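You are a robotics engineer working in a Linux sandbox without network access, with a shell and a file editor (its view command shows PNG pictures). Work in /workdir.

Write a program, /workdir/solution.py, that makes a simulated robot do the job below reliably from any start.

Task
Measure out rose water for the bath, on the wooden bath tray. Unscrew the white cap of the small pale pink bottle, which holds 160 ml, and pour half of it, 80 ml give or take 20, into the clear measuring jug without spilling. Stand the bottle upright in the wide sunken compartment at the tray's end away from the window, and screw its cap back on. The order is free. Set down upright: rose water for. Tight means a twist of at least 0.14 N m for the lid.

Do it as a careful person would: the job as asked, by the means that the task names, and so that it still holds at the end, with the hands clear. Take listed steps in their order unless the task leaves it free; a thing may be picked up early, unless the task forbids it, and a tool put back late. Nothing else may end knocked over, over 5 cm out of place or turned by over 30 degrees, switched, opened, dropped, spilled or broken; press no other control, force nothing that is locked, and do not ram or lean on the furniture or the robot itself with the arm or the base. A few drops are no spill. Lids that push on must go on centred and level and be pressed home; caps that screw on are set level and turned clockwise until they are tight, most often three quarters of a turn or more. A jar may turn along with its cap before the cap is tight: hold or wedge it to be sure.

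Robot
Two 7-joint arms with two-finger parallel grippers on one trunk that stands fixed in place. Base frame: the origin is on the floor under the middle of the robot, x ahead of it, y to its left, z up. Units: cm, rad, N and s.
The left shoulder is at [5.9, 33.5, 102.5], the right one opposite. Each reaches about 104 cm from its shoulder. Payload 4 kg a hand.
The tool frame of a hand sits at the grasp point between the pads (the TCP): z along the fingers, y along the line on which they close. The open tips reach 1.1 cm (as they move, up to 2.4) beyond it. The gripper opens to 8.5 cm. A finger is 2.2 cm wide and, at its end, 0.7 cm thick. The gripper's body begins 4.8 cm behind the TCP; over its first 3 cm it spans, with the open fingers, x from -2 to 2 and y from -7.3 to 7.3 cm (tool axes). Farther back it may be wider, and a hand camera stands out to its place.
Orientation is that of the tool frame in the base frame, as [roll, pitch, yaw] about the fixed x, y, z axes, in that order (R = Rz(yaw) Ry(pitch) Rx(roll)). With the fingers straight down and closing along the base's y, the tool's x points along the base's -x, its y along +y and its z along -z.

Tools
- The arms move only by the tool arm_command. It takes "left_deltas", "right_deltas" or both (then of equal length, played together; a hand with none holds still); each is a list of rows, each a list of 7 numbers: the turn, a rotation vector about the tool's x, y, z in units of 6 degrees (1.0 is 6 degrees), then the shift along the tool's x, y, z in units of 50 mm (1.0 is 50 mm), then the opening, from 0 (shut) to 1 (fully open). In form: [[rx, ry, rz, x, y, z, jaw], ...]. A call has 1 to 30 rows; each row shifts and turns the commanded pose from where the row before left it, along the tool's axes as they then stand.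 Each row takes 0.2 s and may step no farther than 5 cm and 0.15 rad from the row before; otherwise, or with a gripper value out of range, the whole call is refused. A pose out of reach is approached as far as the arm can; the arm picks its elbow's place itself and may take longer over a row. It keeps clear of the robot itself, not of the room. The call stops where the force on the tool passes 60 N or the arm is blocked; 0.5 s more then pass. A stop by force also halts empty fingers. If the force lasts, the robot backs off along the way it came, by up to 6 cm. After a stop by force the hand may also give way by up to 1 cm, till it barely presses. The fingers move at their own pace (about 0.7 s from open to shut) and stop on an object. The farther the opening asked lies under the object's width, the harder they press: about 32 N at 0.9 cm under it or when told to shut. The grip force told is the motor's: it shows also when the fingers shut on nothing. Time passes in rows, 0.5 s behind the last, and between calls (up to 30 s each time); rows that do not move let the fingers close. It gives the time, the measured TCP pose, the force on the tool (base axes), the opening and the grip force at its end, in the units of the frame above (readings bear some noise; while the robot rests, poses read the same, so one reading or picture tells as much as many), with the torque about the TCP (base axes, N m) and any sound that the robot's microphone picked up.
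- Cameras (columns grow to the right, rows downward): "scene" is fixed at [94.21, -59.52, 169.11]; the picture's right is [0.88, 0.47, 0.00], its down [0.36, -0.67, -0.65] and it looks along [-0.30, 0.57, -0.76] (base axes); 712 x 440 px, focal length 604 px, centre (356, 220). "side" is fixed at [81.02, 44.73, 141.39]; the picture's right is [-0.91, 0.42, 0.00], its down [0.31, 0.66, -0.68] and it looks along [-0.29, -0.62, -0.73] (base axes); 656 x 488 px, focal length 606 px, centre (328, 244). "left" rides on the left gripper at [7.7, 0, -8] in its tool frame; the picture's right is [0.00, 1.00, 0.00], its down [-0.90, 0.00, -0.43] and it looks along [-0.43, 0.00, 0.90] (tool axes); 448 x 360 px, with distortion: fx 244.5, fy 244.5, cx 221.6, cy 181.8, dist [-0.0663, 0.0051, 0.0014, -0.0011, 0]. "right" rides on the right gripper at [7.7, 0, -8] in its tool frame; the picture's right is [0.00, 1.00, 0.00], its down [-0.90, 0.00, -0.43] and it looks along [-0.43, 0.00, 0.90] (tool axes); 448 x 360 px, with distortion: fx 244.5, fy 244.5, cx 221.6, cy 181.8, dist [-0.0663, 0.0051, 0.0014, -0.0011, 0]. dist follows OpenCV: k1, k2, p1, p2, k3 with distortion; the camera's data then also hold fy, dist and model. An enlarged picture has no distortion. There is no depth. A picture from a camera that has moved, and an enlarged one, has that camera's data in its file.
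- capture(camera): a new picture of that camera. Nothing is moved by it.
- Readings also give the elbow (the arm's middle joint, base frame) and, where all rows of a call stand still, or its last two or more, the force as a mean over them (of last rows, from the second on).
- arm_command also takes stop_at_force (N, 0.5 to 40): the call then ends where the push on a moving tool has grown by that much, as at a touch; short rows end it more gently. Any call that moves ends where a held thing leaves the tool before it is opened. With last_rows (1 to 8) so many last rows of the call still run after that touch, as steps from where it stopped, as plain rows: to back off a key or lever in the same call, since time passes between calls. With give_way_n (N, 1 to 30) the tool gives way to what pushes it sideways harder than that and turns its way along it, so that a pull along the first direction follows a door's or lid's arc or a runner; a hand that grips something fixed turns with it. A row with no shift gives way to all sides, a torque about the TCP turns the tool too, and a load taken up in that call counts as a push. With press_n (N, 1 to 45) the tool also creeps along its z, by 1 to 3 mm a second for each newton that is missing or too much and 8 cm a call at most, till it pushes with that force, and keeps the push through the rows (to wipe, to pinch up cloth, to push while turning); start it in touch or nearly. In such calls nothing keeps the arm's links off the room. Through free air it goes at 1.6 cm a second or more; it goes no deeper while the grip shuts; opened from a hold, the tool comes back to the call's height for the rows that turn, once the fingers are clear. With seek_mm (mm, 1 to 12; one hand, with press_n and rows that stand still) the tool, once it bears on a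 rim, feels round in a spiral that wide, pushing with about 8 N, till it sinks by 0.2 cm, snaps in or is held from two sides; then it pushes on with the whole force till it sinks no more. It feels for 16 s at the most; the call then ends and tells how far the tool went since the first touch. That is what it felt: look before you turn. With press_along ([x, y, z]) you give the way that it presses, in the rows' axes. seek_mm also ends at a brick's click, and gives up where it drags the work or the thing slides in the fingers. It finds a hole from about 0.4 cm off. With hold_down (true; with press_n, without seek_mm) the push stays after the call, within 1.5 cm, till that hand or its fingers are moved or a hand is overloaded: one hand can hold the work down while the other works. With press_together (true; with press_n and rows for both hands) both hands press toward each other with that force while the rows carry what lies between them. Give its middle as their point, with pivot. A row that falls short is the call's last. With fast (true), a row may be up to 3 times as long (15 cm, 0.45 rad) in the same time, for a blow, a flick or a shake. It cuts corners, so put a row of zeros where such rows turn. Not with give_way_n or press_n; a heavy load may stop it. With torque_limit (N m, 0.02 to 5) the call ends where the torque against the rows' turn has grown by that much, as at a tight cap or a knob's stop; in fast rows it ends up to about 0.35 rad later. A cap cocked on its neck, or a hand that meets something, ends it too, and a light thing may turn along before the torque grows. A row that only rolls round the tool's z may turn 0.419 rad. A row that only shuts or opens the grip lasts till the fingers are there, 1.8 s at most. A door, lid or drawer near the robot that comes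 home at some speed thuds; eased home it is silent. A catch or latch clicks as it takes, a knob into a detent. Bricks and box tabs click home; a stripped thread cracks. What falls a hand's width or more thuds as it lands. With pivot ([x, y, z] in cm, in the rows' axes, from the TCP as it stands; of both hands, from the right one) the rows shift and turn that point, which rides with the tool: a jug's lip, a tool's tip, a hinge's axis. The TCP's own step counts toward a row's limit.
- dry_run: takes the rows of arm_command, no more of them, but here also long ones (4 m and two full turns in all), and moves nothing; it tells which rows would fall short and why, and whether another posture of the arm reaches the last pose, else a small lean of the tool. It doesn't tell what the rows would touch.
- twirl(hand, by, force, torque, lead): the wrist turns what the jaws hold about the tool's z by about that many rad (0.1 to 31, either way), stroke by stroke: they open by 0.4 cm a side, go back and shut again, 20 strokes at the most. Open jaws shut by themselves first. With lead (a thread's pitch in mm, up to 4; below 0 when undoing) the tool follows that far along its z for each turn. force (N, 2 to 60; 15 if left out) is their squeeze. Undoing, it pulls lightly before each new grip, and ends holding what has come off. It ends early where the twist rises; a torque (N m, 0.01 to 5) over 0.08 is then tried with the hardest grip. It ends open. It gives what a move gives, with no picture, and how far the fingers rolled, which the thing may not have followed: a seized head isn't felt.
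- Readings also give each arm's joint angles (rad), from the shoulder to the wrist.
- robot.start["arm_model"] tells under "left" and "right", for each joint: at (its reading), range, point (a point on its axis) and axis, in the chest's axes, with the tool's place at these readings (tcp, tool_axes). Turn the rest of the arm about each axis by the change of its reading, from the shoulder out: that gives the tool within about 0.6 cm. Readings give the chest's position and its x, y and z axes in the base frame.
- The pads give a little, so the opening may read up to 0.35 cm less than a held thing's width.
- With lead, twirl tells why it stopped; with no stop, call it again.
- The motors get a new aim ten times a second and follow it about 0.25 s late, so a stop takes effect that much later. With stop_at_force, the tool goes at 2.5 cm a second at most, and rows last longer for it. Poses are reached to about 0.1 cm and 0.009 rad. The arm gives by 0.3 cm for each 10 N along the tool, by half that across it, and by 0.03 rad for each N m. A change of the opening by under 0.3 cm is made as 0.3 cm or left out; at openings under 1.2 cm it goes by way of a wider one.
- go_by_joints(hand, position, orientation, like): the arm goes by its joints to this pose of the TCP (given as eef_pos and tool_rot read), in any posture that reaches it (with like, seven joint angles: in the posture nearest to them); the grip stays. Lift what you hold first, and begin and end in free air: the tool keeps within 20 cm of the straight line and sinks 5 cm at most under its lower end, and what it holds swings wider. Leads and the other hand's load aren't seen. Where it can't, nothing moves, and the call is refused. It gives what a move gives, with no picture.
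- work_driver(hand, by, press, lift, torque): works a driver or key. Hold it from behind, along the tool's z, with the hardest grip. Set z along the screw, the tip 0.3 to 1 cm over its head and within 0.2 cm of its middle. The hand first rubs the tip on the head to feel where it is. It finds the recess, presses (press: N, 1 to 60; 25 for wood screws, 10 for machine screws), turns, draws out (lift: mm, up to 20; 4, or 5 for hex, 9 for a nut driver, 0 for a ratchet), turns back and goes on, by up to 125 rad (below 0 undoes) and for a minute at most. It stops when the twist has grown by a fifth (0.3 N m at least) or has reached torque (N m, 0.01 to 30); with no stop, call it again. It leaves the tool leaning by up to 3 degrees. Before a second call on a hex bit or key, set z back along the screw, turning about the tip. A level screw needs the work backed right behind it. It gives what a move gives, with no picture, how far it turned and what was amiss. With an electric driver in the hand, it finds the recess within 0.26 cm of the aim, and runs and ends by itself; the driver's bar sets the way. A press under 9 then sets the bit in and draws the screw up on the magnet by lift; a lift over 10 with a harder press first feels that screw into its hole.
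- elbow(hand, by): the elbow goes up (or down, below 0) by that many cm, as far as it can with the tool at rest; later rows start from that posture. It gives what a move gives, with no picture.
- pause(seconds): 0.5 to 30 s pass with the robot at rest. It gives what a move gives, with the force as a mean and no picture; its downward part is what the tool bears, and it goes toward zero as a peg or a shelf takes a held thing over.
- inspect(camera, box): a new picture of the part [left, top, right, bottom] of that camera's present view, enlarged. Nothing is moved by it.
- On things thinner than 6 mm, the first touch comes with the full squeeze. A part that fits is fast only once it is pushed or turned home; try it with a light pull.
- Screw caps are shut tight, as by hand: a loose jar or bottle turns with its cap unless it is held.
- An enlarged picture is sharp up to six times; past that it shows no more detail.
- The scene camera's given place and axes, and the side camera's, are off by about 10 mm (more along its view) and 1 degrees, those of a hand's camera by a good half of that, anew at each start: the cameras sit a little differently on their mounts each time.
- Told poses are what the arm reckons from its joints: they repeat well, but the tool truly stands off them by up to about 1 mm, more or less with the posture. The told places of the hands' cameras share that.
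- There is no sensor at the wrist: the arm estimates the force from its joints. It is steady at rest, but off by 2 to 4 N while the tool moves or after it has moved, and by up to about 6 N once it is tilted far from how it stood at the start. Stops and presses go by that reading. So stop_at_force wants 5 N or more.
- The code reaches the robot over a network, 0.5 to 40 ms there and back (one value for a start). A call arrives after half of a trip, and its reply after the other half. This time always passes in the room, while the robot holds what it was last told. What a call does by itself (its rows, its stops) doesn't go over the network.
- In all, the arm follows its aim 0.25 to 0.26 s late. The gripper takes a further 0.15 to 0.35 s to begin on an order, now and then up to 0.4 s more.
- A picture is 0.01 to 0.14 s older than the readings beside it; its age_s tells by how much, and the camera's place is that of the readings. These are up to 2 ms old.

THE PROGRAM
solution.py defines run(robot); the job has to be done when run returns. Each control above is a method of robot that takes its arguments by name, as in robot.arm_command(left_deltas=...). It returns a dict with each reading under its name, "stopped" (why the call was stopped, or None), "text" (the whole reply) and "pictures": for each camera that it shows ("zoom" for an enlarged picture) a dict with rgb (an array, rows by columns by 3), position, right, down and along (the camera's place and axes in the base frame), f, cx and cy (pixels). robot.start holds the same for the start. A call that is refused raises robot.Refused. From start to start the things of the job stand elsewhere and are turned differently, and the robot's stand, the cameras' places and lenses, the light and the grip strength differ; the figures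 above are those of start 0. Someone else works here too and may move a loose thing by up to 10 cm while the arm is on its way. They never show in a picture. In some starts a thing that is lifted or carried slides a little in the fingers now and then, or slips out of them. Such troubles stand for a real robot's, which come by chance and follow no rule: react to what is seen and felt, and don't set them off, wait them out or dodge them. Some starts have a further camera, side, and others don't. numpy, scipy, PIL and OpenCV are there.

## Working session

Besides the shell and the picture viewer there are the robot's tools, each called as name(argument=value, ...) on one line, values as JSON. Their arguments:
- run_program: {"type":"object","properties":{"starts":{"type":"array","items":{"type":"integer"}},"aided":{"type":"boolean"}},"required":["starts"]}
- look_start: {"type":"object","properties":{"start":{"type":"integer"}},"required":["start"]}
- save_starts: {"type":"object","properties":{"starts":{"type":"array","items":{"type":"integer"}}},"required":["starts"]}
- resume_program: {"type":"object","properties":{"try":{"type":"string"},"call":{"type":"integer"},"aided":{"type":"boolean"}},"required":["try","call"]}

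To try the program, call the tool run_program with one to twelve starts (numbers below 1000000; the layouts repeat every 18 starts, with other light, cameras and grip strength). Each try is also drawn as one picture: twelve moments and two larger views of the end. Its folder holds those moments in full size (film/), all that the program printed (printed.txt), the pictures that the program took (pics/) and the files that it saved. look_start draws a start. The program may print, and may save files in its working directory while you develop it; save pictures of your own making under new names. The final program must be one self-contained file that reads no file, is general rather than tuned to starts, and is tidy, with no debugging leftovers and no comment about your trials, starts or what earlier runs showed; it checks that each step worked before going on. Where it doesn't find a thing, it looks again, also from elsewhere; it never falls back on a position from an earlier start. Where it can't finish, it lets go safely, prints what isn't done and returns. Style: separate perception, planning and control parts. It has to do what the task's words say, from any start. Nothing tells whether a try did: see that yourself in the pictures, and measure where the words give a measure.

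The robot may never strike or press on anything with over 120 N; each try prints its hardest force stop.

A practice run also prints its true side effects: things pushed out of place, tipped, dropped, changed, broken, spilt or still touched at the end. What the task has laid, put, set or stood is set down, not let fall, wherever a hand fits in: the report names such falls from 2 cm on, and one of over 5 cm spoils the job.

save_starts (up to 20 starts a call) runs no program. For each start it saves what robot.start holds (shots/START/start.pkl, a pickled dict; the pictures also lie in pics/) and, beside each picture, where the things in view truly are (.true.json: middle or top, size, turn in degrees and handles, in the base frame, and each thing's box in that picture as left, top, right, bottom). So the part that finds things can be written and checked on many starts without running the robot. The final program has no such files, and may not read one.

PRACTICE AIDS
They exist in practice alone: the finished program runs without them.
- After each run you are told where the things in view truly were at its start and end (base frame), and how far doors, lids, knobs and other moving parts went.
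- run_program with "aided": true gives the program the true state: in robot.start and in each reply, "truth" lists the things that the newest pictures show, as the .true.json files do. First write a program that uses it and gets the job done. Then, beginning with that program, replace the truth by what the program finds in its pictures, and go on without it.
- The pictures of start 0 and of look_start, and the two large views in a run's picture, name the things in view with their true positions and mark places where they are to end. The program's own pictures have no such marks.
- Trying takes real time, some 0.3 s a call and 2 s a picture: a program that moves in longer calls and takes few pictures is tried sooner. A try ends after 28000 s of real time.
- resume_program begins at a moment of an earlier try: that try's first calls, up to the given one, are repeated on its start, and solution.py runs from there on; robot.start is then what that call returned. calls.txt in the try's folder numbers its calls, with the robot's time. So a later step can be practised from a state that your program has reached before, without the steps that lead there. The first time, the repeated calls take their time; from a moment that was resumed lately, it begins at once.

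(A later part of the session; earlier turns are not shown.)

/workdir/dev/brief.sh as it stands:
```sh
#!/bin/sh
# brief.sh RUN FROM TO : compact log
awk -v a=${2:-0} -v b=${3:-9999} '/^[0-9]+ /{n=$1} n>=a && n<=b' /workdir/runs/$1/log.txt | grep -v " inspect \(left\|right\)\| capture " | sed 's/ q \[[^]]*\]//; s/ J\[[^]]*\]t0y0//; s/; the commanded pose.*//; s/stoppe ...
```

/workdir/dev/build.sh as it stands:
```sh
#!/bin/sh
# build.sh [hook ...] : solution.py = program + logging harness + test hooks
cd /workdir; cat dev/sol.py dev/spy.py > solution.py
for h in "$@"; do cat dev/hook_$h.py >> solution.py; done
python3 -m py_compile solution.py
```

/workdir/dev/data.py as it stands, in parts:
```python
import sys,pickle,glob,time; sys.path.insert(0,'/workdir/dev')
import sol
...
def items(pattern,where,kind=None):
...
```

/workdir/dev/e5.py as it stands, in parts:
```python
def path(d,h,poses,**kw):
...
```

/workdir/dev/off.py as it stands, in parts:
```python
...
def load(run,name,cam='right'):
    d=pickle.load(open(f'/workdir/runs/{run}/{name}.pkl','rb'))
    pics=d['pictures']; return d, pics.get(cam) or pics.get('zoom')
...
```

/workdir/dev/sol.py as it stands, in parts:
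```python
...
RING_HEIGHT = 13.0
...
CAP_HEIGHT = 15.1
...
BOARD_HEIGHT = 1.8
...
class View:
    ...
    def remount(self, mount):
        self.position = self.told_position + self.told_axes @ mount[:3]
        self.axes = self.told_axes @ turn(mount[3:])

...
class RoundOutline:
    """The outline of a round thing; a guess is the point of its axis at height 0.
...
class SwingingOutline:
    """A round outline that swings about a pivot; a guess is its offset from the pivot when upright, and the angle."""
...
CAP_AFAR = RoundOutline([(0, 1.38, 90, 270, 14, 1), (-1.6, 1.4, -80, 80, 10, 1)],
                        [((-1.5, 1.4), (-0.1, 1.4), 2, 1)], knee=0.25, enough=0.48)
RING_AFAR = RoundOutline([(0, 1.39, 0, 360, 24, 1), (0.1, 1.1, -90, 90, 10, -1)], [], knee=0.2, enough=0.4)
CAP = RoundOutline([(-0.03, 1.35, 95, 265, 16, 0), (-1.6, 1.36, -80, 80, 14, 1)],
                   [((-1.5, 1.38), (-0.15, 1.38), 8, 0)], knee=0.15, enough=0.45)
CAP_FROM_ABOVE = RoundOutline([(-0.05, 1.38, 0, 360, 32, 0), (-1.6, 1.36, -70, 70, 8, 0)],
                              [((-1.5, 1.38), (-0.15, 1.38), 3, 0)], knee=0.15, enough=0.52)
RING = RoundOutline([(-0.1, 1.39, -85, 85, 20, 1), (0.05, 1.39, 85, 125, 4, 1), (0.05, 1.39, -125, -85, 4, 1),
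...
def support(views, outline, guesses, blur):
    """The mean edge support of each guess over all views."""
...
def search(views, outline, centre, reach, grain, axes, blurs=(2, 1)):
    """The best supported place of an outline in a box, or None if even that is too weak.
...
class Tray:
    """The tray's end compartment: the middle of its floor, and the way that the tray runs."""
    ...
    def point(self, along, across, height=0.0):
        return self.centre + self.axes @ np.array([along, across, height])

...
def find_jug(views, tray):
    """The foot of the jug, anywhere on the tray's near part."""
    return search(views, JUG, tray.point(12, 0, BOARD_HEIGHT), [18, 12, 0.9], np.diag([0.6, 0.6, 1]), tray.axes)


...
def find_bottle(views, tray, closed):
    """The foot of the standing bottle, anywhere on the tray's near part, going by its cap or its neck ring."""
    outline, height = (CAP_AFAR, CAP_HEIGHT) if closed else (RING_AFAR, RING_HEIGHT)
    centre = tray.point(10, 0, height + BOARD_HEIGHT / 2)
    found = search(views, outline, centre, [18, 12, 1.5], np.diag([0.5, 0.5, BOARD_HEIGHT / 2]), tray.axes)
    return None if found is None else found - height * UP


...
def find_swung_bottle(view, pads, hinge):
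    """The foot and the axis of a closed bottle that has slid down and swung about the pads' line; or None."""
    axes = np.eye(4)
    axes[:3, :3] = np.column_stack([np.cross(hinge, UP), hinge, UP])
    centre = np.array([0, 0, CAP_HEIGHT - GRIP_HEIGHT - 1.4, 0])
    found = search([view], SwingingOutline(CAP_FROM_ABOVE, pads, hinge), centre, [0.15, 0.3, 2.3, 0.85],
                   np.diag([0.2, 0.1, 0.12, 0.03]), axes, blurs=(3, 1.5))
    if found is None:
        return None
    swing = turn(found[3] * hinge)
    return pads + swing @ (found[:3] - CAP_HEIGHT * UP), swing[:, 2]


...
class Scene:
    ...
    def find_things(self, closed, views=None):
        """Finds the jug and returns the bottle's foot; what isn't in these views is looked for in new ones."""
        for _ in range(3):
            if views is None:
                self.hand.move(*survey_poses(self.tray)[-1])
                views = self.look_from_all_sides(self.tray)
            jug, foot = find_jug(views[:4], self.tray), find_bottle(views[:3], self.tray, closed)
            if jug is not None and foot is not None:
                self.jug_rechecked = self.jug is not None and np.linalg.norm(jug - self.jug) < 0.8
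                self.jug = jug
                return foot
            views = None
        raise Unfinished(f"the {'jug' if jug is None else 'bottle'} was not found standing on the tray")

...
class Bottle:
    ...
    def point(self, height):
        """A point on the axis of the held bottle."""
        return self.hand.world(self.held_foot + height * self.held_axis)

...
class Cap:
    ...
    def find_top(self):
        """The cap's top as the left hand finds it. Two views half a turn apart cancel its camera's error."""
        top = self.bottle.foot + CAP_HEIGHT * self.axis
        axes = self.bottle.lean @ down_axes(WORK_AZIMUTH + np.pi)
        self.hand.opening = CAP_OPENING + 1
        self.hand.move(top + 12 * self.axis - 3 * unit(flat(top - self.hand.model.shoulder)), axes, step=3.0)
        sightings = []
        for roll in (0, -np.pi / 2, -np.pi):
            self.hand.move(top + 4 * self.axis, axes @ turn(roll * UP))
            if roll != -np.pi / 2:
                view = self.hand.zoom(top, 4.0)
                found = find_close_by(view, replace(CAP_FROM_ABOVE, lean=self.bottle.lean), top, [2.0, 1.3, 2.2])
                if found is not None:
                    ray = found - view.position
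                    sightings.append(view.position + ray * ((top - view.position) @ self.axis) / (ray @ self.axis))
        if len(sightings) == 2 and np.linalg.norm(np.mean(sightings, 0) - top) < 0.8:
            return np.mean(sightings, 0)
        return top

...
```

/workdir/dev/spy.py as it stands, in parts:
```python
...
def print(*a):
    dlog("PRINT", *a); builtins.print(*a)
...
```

```bash
cd /workdir; python3 - <<'EOF'
p='dev/sol.py'; s=open(p).read()
s=s.replace('''CAP_FROM_ABOVE = RoundOutline([(-0.05, 1.38, 0, 360, 32, 0), (-1.6, 1.36, -70, 70, 8, 0)],
                              [((-1.5, 1.38), (-0.15, 1.38), 3, 0)], knee=0.15, enough=0.52)''','''CAP_AT_ANY_LEAN = RoundOutline([(-0.05, 1.38, 0, 360, 32, 1), (-1.6, 1.36, -70, 70, 8, 1)],
                               [((-1.5, 1.38), (-0.15, 1.38), 3, 1)], knee=0.15, enough=0.42)''')
s=s.replace("SwingingOutline(CAP_FROM_ABOVE,","SwingingOutline(CAP_AT_ANY_LEAN,")
s=s.replace("replace(CAP_FROM_ABOVE, lean","replace(CAP, lean")
open(p,'w').write(s)
EOF
grep -n "CAP_FROM_ABOVE" dev/sol.py; dev/build.sh drag jug short redo; cat runs/014_start3/calls.txt | grep -i twirl | head; grep -h "twirl" runs/014_start3/log.txt | cut -c1-600
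```

```text
46 101.7 s twirl
88 193.4 s twirl
46 t101.7 unscrew>twirl_off>twirl left [72.74, 5.98, 73.87] w 2.72 F [-0.1, 0.2, -0.5] q [ 0.42  1.35  0.2   0.44 -0.21  1.36 -2.77]  B[72.8, 5.8, 64.4]t1y4 L[72.8, 5.9, 72.2]t0y-66 J[86.2, 6.0, 64.6]t0y0 ['fingers rolled: -5.061', 'strokes: 3', 'stopped: it has come off its thread and is still held']
88 t193.4 screw_on>twirl left [72.45, 5.97, 73.14] w 4.12 F [-1.0, 1.0, 1.9] q [ 0.3   1.4  -0.43  0.41  0.4   1.38  0.9 ]  B[72.3, 5.8, 64.4]t0y2 L[72.3, 5.8, 71.4]t0y20 J[86.2, 6.0, 64.6]t0y0 ['fingers rolled: 4.747', 'strokes: 3', 'stopped: the twist at the wrist rose to the torque asked for']
```

run_program(starts=[1], aided=true)

```text
start 1: the program ran to its end; ended at 171 s after 80 calls; force stops 0; side effects: none; picture: runs/015_start1/film.png
truly, at the start (base frame, cm): rose water bottle middle [82.4, -3.0, 66.2], turned -166.0 degrees; measuring jug middle [86.2, 6.0, 64.6], turned 0.0 degrees; bath tray's end compartment top [73.0, 1.0, 57.0], turned -90.0 degrees; lid middle [82.4, -3.0, 73.1], turned -166.0 degrees
truly, at the end (base frame, cm): rose water bottle middle [74.7, 6.4, 64.4], turned -178.0 degrees; measuring jug middle [86.2, 6.0, 64.6], turned 0.0 degrees; bath tray's end compartment top [73.0, 1.0, 57.0], turned -90.0 degrees; lid middle [74.7, 6.4, 71.3], turned -178.0 degrees; strawberry middle [97.4, -2.4, 60.3], turned 70.0 degrees; cheese slice middle [99.5, -6.3, 60.6], turned -78.0 degrees; cheese slice middle [99.5, -6.1, 60.2], turned -83.0 degrees; bunch of grapes middle [98.8, 1.7, 60.9], turned -80.0 degrees; snack plate middle [99.8, -1.2, 59.8], turned -90.0 degrees
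truly, parts that move: wire book rest turns from 0 (shut) to 35 (open) degrees: -0 at the start, -0 to -0 on the way, -0 at the end
Trouble: the bottle was not found standing on the tray
Not done: pouring half of the rose water
```

```bash
cd /workdir; dev/brief.sh 015_start1 14 200 260
```

```text
14 t40.4 take>approach>move right [77.89, -6.84, 67.12] w 6.64 F [0.9, 2.5, 0.4]  B[82.4, -3.0, 66.2]t0y-166 L[82.4, -3.0, 73.1]t0y-166 
    search CAP [82.4  -3.1  73.71] off [-0.08  0.06 -0.1 ] score 0.61  0.2s
16 t41.7 take>approach>move right [82.4, -3.19, 66.35] w 6.64 F [1.5, 1.1, 1.4]  B[82.4, -3.0, 66.2]t0y-166 L[82.4, -3.0, 73.1]t0y-166 
    search CAP [82.41 -3.16 73.61] off [ 0.01 -0.06 -0.19] score 0.64  0.2s
18 t42.6 take>close>move right [82.35, -3.1, 66.15] w 6.64 F [1.3, 1.5, 0.5]  B[82.4, -3.0, 66.2]t0y-166 L[82.4, -3.0, 73.1]t0y-166 
19 t44.4 take>close>grip>stay right [82.39, -3.18, 66.24] w 4.77 F [0.3, 1.8, 0.9]  B[82.4, -3.0, 66.2]t0y-166 L[82.4, -3.0, 73.1]t0y-166 
    search CAP [82.48 -3.15 73.76] off [ 0.07  0.01 -0.05] score 0.58  0.1s
    level 10.350000000000009 161 ml
22 t45.7 stand_at>carry>lift_to>bring right [82.42, -3.18, 68.2] w 4.77 F [2.4, 0.8, -1.8]  B[82.4, -3.0, 68.1]t0y-166 L[82.4, -3.0, 75.1]t0y-166 
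    search CAP [82.5  -3.12 75.7 ] off [ 0.01  0.04 -0.01] score 0.54  0.1s
HOOK drag
24 t47.2 stand_at>carry>grip>stay right [82.49, -3.15, 68.23] w 5.15 F [2.4, 2.4, 1.4]  B[82.5, -3.1, 66.2]t0y-165 L[82.5, -3.1, 73.1]t0y-165 
25 t49.0 stand_at>carry>grip>stay right [82.4, -3.2, 68.22] w 4.72 F [1.9, 1.4, 1.2]  B[82.4, -3.1, 66.2]t0y-165 L[82.4, -3.1, 73.2]t0y-165 
26 t53.2 stand_at>carry>bring right [72.69, 5.94, 68.28] w 4.83 F [1.4, 1.6, -0.3]  B[73.1, 6.2, 66.2]t9y-179 L[72.1, 6.0, 73.0]t9y-179 
    search CAP [72.07  5.95 73.69] off [-0.7  -0.04 -2.09] score 0.46  0.1s
28 t54.9 stand_at>set_down>lower>bring right [73.37, 5.85, 70.37] w 4.83 F [0.6, 0.7, -1.3]  B[73.8, 6.1, 68.3]t9y-179 L[72.8, 5.9, 75.1]t9y-179 
    search CAP [72.87  5.91 75.26] off [ 0.12  0.06 -0.51] score 0.44 REJECTED 0.1s
    search SWUNG [-0.19  0.23  5.5   0.18] off [-0.19  0.23 -0.5   0.18] score 0.35 REJECTED 0.4s
31 t56.1 stand_at>set_down>lower>bring right [73.4, 5.94, 70.44] w 4.83 F [0.1, 0.7, -2.5]  B[73.8, 6.2, 68.3]t9y-179 L[72.8, 6.0, 75.2]t9y-179 
32 t61.4 stand_at>set_down>lower>feel_toward right [73.37, 5.95, 66.65] w 4.8 F [1.3, 1.9, 1.6]  B[73.8, 6.2, 64.6]t7y-179 L[72.9, 6.0, 71.4]t7y-179 ["stop 24 (right hand): the force on the tool changed by as much as was asked
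    search CAP [72.88  5.92 72.15] off [ 0.12 -0.13  0.09] score 0.47  0.1s
34 t62.9 stand_at>set_down>grip>stay right [73.37, 5.95, 66.64] w 6.64 F [1.5, 1.9, 1.2]  B[74.7, 6.4, 64.4]t0y-178 L[74.7, 6.4, 71.3]t0y-178 
35 t64.2 stand_at>set_down>stay right [73.37, 5.95, 66.65] w 6.64 F [1.3, 1.9, 1.2]  B[74.7, 6.4, 64.4]t0y-178 L[74.7, 6.4, 71.3]t0y-178 
    search CAP [74.43  6.19 71.79] off [ 1.56  0.27 -0.21] score 0.42 REJECTED 0.2s
37 t65.0 stand_at>set_down>let_go>grip>stay right [73.37, 5.95, 66.65] w 6.64 F [1.3, 2.0, 1.2]  B[74.7, 6.4, 64.4]t0y-178 L[74.7, 6.4, 71.3]t0y-178 
38 t66.9 stand_at>set_down>let_go>shift right [62.56, -0.3, 66.72] w 6.64 F [1.7, 0.9, -0.9]  B[74.7, 6.4, 64.4]t0y-178 L[74.7, 6.4, 71.3]t0y-178 
39 t67.6 stand_at>set_down>take>approach>move right [62.58, 0.01, 65.99] w 6.64 F [1.5, 2.4, 1.8]  B[74.7, 6.4, 64.4]t0y-178 L[74.7, 6.4, 71.3]t0y-178 
    search CAP [74.91  6.47 71.91] off [ 2.03  0.54 -0.1 ] score 0.66  0.3s
    search JUG [85.4   5.71 58.46] off [ 0.56 -0.11 -0.34] score 0.30 REJECTED 0.1s
42 t68.7 stand_at>set_down>take>find_anew>let_go>grip>stay right [62.6, 0.06, 66.02] w 6.64 F [1.3, 2.3, 1.7]  B[74.7, 6.4, 64.4]t0y-178 L[74.7, 6.4, 71.3]t0y-178 
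43 t69.4 stand_at>set_down>take>find_anew>let_go>shift right [62.6, 0.05, 66.01] w 6.64 F [1.3, 2.3, 1.8]  B[74.7, 6.4, 64.4]t0y-178 L[74.7, 6.4, 71.3]t0y-178 
44 t71.5 stand_at>set_down>take>find_anew>find_things>move right [64.47, -10.41, 74.75] w 6.64 F [1.9, 1.5, -0.8]  B[74.7, 6.4, 64.4]t0y-178 L[74.7, 6.4, 71.3]t0y-178 
45 t78.9 stand_at>set_down>take>find_anew>find_things>look_from_all_sides>swing>swing right [77.46, -1.0, 89.26] w 6.64 F [0.7, -0.1, -1.4]  B[74.7, 6.4, 64.4]t0y-178 L[74.7, 6.4, 71.3]t0y-178 
47 t85.9 stand_at>set_down>take>find_anew>find_things>look_from_all_sides>swing>swing right [79.16, -8.81, 86.35] w 6.64 F [0.6, 0.1, 0.8]  B[74.7, 6.4, 64.4]t0y-178 L[74.7, 6.4, 71.3]t0y-178 
49 t92.1 stand_at>set_down>take>find_anew>find_things>look_from_all_sides>swing>swing right [70.68, -12.37, 82.54] w 6.64 F [2.2, 1.6, 1.0]  B[74.7, 6.4, 64.4]t0y-178 L[74.7, 6.4, 71.3]t0y-178 
51 t98.3 stand_at>set_down>take>find_anew>find_things>look_from_all_sides>swing>swing right [65.51, -2.45, 79.64] w 6.64 F [1.3, 1.0, 0.0]  B[74.7, 6.4, 64.4]t0y-178 L[74.7, 6.4, 71.3]t0y-178 
53 t102.0 stand_at>set_down>take>find_anew>find_things>look_from_all_sides>swing>swing right [64.5, -10.37, 74.69] w 6.64 F [0.7, 0.5, 0.1]  B[74.7, 6.4, 64.4]t0y-178 L[74.7, 6.4, 71.3]t0y-178 
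    search JUG [84.76  5.73 58.8 ] off [-0.19  4.76  0.09] score 0.61  0.6s
    search CAP_AFAR [74.65  6.27 72.12] off [-8.3   5.3  -0.79] score 0.45 REJECTED 0.4s
55 t103.8 stand_at>set_down>take>find_anew>find_things>move right [64.52, -10.33, 74.74] w 6.64 F [0.3, 1.5, -0.1]  B[74.7, 6.4, 64.4]t0y-178 L[74.7, 6.4, 71.3]t0y-178 
56 t111.2 stand_at>set_down>take>find_anew>find_things>look_from_all_sides>swing>swing right [77.4, -1.08, 89.27] w 6.64 F [1.2, 0.9, -1.2]  B[74.7, 6.4, 64.4]t0y-178 L[74.7, 6.4, 71.3]t0y-178 
58 t118.2 stand_at>set_down>take>find_anew>find_things>look_from_all_sides>swing>swing right [79.16, -8.75, 86.32] w 6.64 F [1.5, 0.3, -0.5]  B[74.7, 6.4, 64.4]t0y-178 L[74.7, 6.4, 71.3]t0y-178 
60 t124.7 stand_at>set_down>take>find_anew>find_things>look_from_all_sides>swing>swing right [70.7, -12.36, 82.53] w 6.64 F [1.5, 1.7, 1.1]  B[74.7, 6.4, 64.4]t0y-178 L[74.7, 6.4, 71.3]t0y-178 
62 t130.9 stand_at>set_down>take>find_anew>find_things>look_from_all_sides>swing>swing right [65.5, -2.44, 79.67] w 6.64 F [2.2, 0.9, -1.4]  B[74.7, 6.4, 64.4]t0y-178 L[74.7, 6.4, 71.3]t0y-178 
64 t134.5 stand_at>set_down>take>find_anew>find_things>look_from_all_sides>swing>swing right [64.43, -10.37, 74.69] w 6.64 F [1.5, 2.2, 0.9]  B[74.7, 6.4, 64.4]t0y-178 L[74.7, 6.4, 71.3]t0y-178 
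    search JUG [84.78  5.79 58.71] off [-0.17  4.82  0.  ] score 0.60  0.6s
    search CAP_AFAR [74.71  6.28 72.06] off [-8.24  5.32 -0.84] score 0.45 REJECTED 0.4s
66 t136.3 stand_at>set_down>take>find_anew>find_things>move right [64.58, -10.32, 74.73] w 6.64 F [1.7, 1.4, -0.4]  B[74.7, 6.4, 64.4]t0y-178 L[74.7, 6.4, 71.3]t0y-178 
67 t143.7 stand_at>set_down>take>find_anew>find_things>look_from_all_sides>swing>swing right [77.42, -1.0, 89.28] w 6.64 F [1.7, -0.6, -1.4]  B[74.7, 6.4, 64.4]t0y-178 L[74.7, 6.4, 71.3]t0y-178 
69 t150.7 stand_at>set_down>take>find_anew>find_things>look_from_all_sides>swing>swing right [79.13, -8.78, 86.36] w 6.64 F [0.3, 2.0, -0.1]  B[74.7, 6.4, 64.4]t0y-178 L[74.7, 6.4, 71.3]t0y-178 
71 t157.0 stand_at>set_down>take>find_anew>find_things>look_from_all_sides>swing>swing right [70.63, -12.33, 82.51] w 6.64 F [1.9, 1.0, 0.3]  B[74.7, 6.4, 64.4]t0y-178 L[74.7, 6.4, 71.3]t0y-178 
73 t163.2 stand_at>set_down>take>find_anew>find_things>look_from_all_sides>swing>swing right [65.54, -2.51, 79.67] w 6.64 F [2.0, 0.0, -0.4]  B[74.7, 6.4, 64.4]t0y-178 L[74.7, 6.4, 71.3]t0y-178 
75 t166.9 stand_at>set_down>take>find_anew>find_things>look_from_all_sides>swing>swing right [64.49, -10.39, 74.72] w 6.64 F [2.8, 2.2, 0.6]  B[74.7, 6.4, 64.4]t0y-178 L[74.7, 6.4, 71.3]t0y-178 
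    search JUG [84.82  5.81 58.83] off [-0.14  4.84  0.12] score 0.60  0.5s
    search CAP_AFAR [74.65  6.33 72.03] off [-8.3   5.36 -0.87] score 0.47 REJECTED 0.4s
PRINT Trouble: the bottle was not found standing on the tray
77 t168.6 release_bottle>let_go>grip>stay right [64.48, -10.37, 74.74] w 6.64 F [2.3, 2.2, 0.0]  B[74.7, 6.4, 64.4]t0y-178 L[74.7, 6.4, 71.3]t0y-178 
78 t169.3 release_bottle>let_go>shift right [64.47, -10.37, 74.73] w 6.64 F [2.2, 2.3, 0.1]  B[74.7, 6.4, 64.4]t0y-178 L[74.7, 6.4, 71.3]t0y-178 
    search CAP [74.7   6.32 72.06] off [-0.21 -0.15  0.05] score 0.69  0.2s
80 t171.1 release_bottle>shift right [64.51, -10.36, 84.7] w 6.64 F [2.3, 1.2, -0.2]  B[74.7, 6.4, 64.4]t0y-178 L[74.7, 6.4, 71.3]t0y-178 
PRINT Not done: pouring half of the rose water
```

View /workdir/runs/015_start1/film.png

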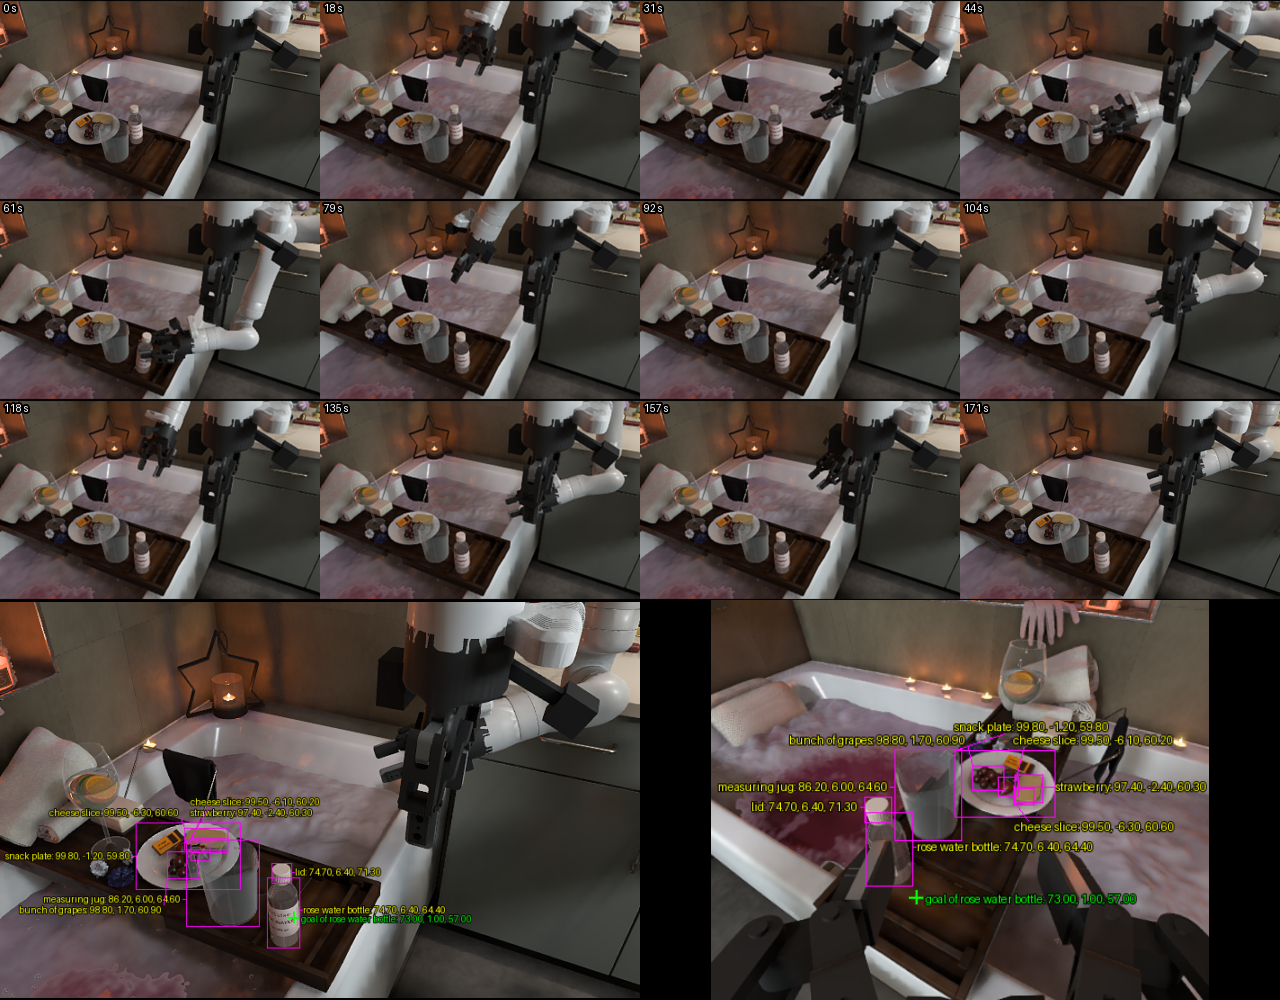

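```bash
cd /workdir; cat > /tmp/t5.py <<'EOF'
import sys; sys.path.insert(0,'/workdir/dev')
from data import *
import sol, itertools
def groups(pattern):
    cur=[]
    for d in items(pattern,'look_from_all_sides'):
        if cur and (d['name'].split(':')[0]!=cur[0]['name'].split(':')[0] or len(cur)==5): yield cur; cur=[]
        cur.append(d)
    if cur: yield cur
for g in groups(sys.argv[1]):
    run=g[0]['name'].split(':')[0]
    last=sorted(glob.glob(f'/workdir/runs/{run}/p[0-9][0-9][0-9].pkl'))[-1]; L=pickle.load(open(last,'rb'))
    import re
    log=open(f'/workdir/runs/{run}/log.txt').read()
    mount=[d for d in items(run,'approach')][0]['mount']
    views=[d['view'] for d in g]
    for v in views: v.remount(mount)
    tray=Tray(*L['tray']); B=np.array(g[0]['T']['rose water bottle']['centre'])
    closed=g[0]['closed']
    outline, height = (CAP_AFAR, CAP_HEIGHT) if closed else (RING_AFAR, RING_HEIGHT)
    row=[]
    for sel in (views[:3],views[:4],views):
        O=replace(outline,enough=-1)
        centre = tray.point(10, 0, height + BOARD_HEIGHT / 2)
        class Mask:
            knee=O.knee; enough=-1
            def __call__(s,guesses,eye):
                p,t,sd=O(guesses,eye)
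                near=np.linalg.norm((guesses-B)[:,:2],axis=1)<2.5
                p=p.copy(); p[near]+=1000
                return p,t,sd
        f=search(sel,O,centre,[18,12,1.5],np.diag([.5,.5,.9]),tray.axes)
        f2=search(sel,Mask(),centre,[18,12,1.5],np.diag([.5,.5,.9]),tray.axes)
        row+=[np.linalg.norm((f-B)[:2]),support(sel,O,f[None],1)[0],support(sel,O,f2[None],1)[0]]
    print(g[0]['name'],closed,np.array(row))
EOF
python3 /tmp/t5.py '01[345]_*'
```

```text
013_start4:002 True [0.17 0.69 0.3  0.15 0.61 0.25 0.15 0.59 0.25]
013_start9:002 True [0.13 0.68 0.31 0.19 0.62 0.27 0.1  0.62 0.29]
014_start10:002 True [0.13 0.7  0.3  0.13 0.65 0.26 0.15 0.61 0.26]
014_start11:002 True [0.12 0.7  0.28 0.1  0.65 0.25 0.09 0.64 0.24]
014_start12:002 True [0.02 0.71 0.31 0.02 0.62 0.26 0.02 0.61 0.27]
014_start13:002 True [0.09 0.7  0.32 0.08 0.56 0.28 0.12 0.53 0.28]
014_start14:002 True [0.11 0.74 0.31 0.1  0.61 0.26 0.13 0.59 0.26]
014_start14:018 True [0.15 0.72 0.29 0.15 0.6  0.25 0.14 0.58 0.26]
014_start16:002 True [0.1  0.63 0.31 0.11 0.52 0.26 0.11 0.54 0.26]
014_start17:002 True [0.13 0.67 0.29 0.15 0.58 0.23 0.15 0.56 0.24]
014_start18:002 True [0.16 0.68 0.32 0.16 0.61 0.26 0.16 0.56 0.27]
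014_start18:018 True [0.16 0.67 0.31 0.12 0.62 0.27 0.12 0.56 0.27]
014_start19:002 True [0.08 0.67 0.3  0.07 0.64 0.24 0.09 0.59 0.25]
014_start19:018 True [0.08 0.67 0.3  0.1  0.65 0.27 0.1  0.6  0.28]
014_start3:002 True [0.09 0.71 0.33 0.13 0.62 0.27 0.12 0.61 0.27]
014_start5:002 True [0.01 0.69 0.3  0.01 0.65 0.24 0.01 0.63 0.26]
014_start6:002 True [0.13 0.63 0.32 0.13 0.53 0.27 0.12 0.53 0.29]
015_start1:002 True [0.11 0.68 0.3  0.11 0.65 0.26 0.11 0.59 0.26]
015_start1:046 True [0.14 0.45 0.31 0.08 0.49 0.25 0.1  0.48 0.26]
015_start1:057 True [0.12 0.45 0.29 0.05 0.48 0.25 0.05 0.47 0.26]
015_start1:068 True [0.09 0.47 0.31 0.08 0.51 0.26 0.07 0.49 0.27]
```

```bash
cd /workdir; python3 - <<'EOF'
p='dev/sol.py'; s=open(p).read()
s=s.replace("[((-1.5, 1.4), (-0.1, 1.4), 2, 1)], knee=0.25, enough=0.48)","[((-1.5, 1.4), (-0.1, 1.4), 2, 1)], knee=0.25, enough=0.35)")
s=s.replace("find_jug(views[:4], self.tray), find_bottle(views[:3], self.tray, closed)","find_jug(views[:4], self.tray), find_bottle(views[:4], self.tray, closed)")
s=s.replace("[((-1.5, 1.38), (-0.15, 1.38), 3, 1)], knee=0.15, enough=0.42)","[((-1.5, 1.38), (-0.15, 1.38), 3, 1)], knee=0.15, enough=0.3)")
s=s.replace("[], knee=0.2, enough=0.4)","[], knee=0.2, enough=0.3)")
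open(p,'w').write(s)
EOF
dev/build.sh drag jug short redo
```

```text
(no output)
```

run_program(starts=[1,8], aided=true)

```text
start 1: the program ran to its end; ended at 422 s after 192 calls; force stops 0; side effects: none; picture: runs/016_start1/film.png
truly, at the start (base frame, cm): rose water bottle middle [82.4, -3.0, 66.2], turned -166.0 degrees; measuring jug middle [86.2, 6.0, 64.6], turned 0.0 degrees; bath tray's end compartment top [73.0, 1.0, 57.0], turned -90.0 degrees; lid middle [82.4, -3.0, 73.1], turned -166.0 degrees
truly, at the end (base frame, cm): rose water bottle middle [73.0, 6.2, 64.4], turned -165.0 degrees; measuring jug middle [86.2, 6.0, 64.6], turned 0.0 degrees; bath tray's end compartment top [73.0, 1.0, 57.0], turned -90.0 degrees; lid middle [73.0, 6.2, 71.3], turned 176.0 degrees; strawberry middle [97.4, -2.4, 60.3], turned 70.0 degrees; bunch of grapes middle [98.8, 1.7, 60.9], turned -80.0 degrees; cheese slice middle [99.5, -6.3, 60.6], turned -78.0 degrees; cheese slice middle [99.5, -6.1, 60.2], turned -83.0 degrees; snack plate middle [99.8, -1.2, 59.8], turned -90.0 degrees; strawberry middle [102.0, -1.4, 60.3], turned -78.0 degrees
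truly, parts that move: wire book rest turns from 0 (shut) to 35 (open) degrees: -0 at the start, -0 to -0 on the way, -0 at the end
Done.

start 8: the program ran to its end; ended at 435 s after 207 calls; force stops 0; side effects: none; picture: runs/016_start8/film.png
truly, at the start (base frame, cm): rose water bottle middle [81.0, -3.7, 66.2], turned -6.0 degrees; measuring jug middle [81.2, 6.0, 64.6], turned 0.0 degrees; bath tray's end compartment top [68.0, 1.0, 57.0], turned -90.0 degrees; lid middle [81.0, -3.7, 73.1], turned -6.0 degrees
truly, at the end (base frame, cm): rose water bottle middle [67.8, 1.0, 64.4], turned -16.0 degrees; measuring jug middle [81.2, 6.0, 64.6], turned 0.0 degrees; bath tray's end compartment top [68.0, 1.0, 57.0], turned -90.0 degrees; lid middle [67.8, 1.0, 71.3], turned 13.0 degrees; strawberry middle [92.4, -2.4, 60.3], turned 70.0 degrees; bunch of grapes middle [93.8, 1.7, 60.9], turned -80.0 degrees; cheese slice middle [94.5, -6.2, 60.6], turned -78.0 degrees; cheese slice middle [94.5, -6.1, 60.2], turned -83.0 degrees; snack plate middle [94.8, -1.2, 59.8], turned -90.0 degrees; strawberry middle [97.0, -1.4, 60.3], turned -78.0 degrees
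truly, parts that move: wire book rest turns from 0 (shut) to 35 (open) degrees: -0 at the start, -0 to -0 on the way, -0 at the end
Done.
```

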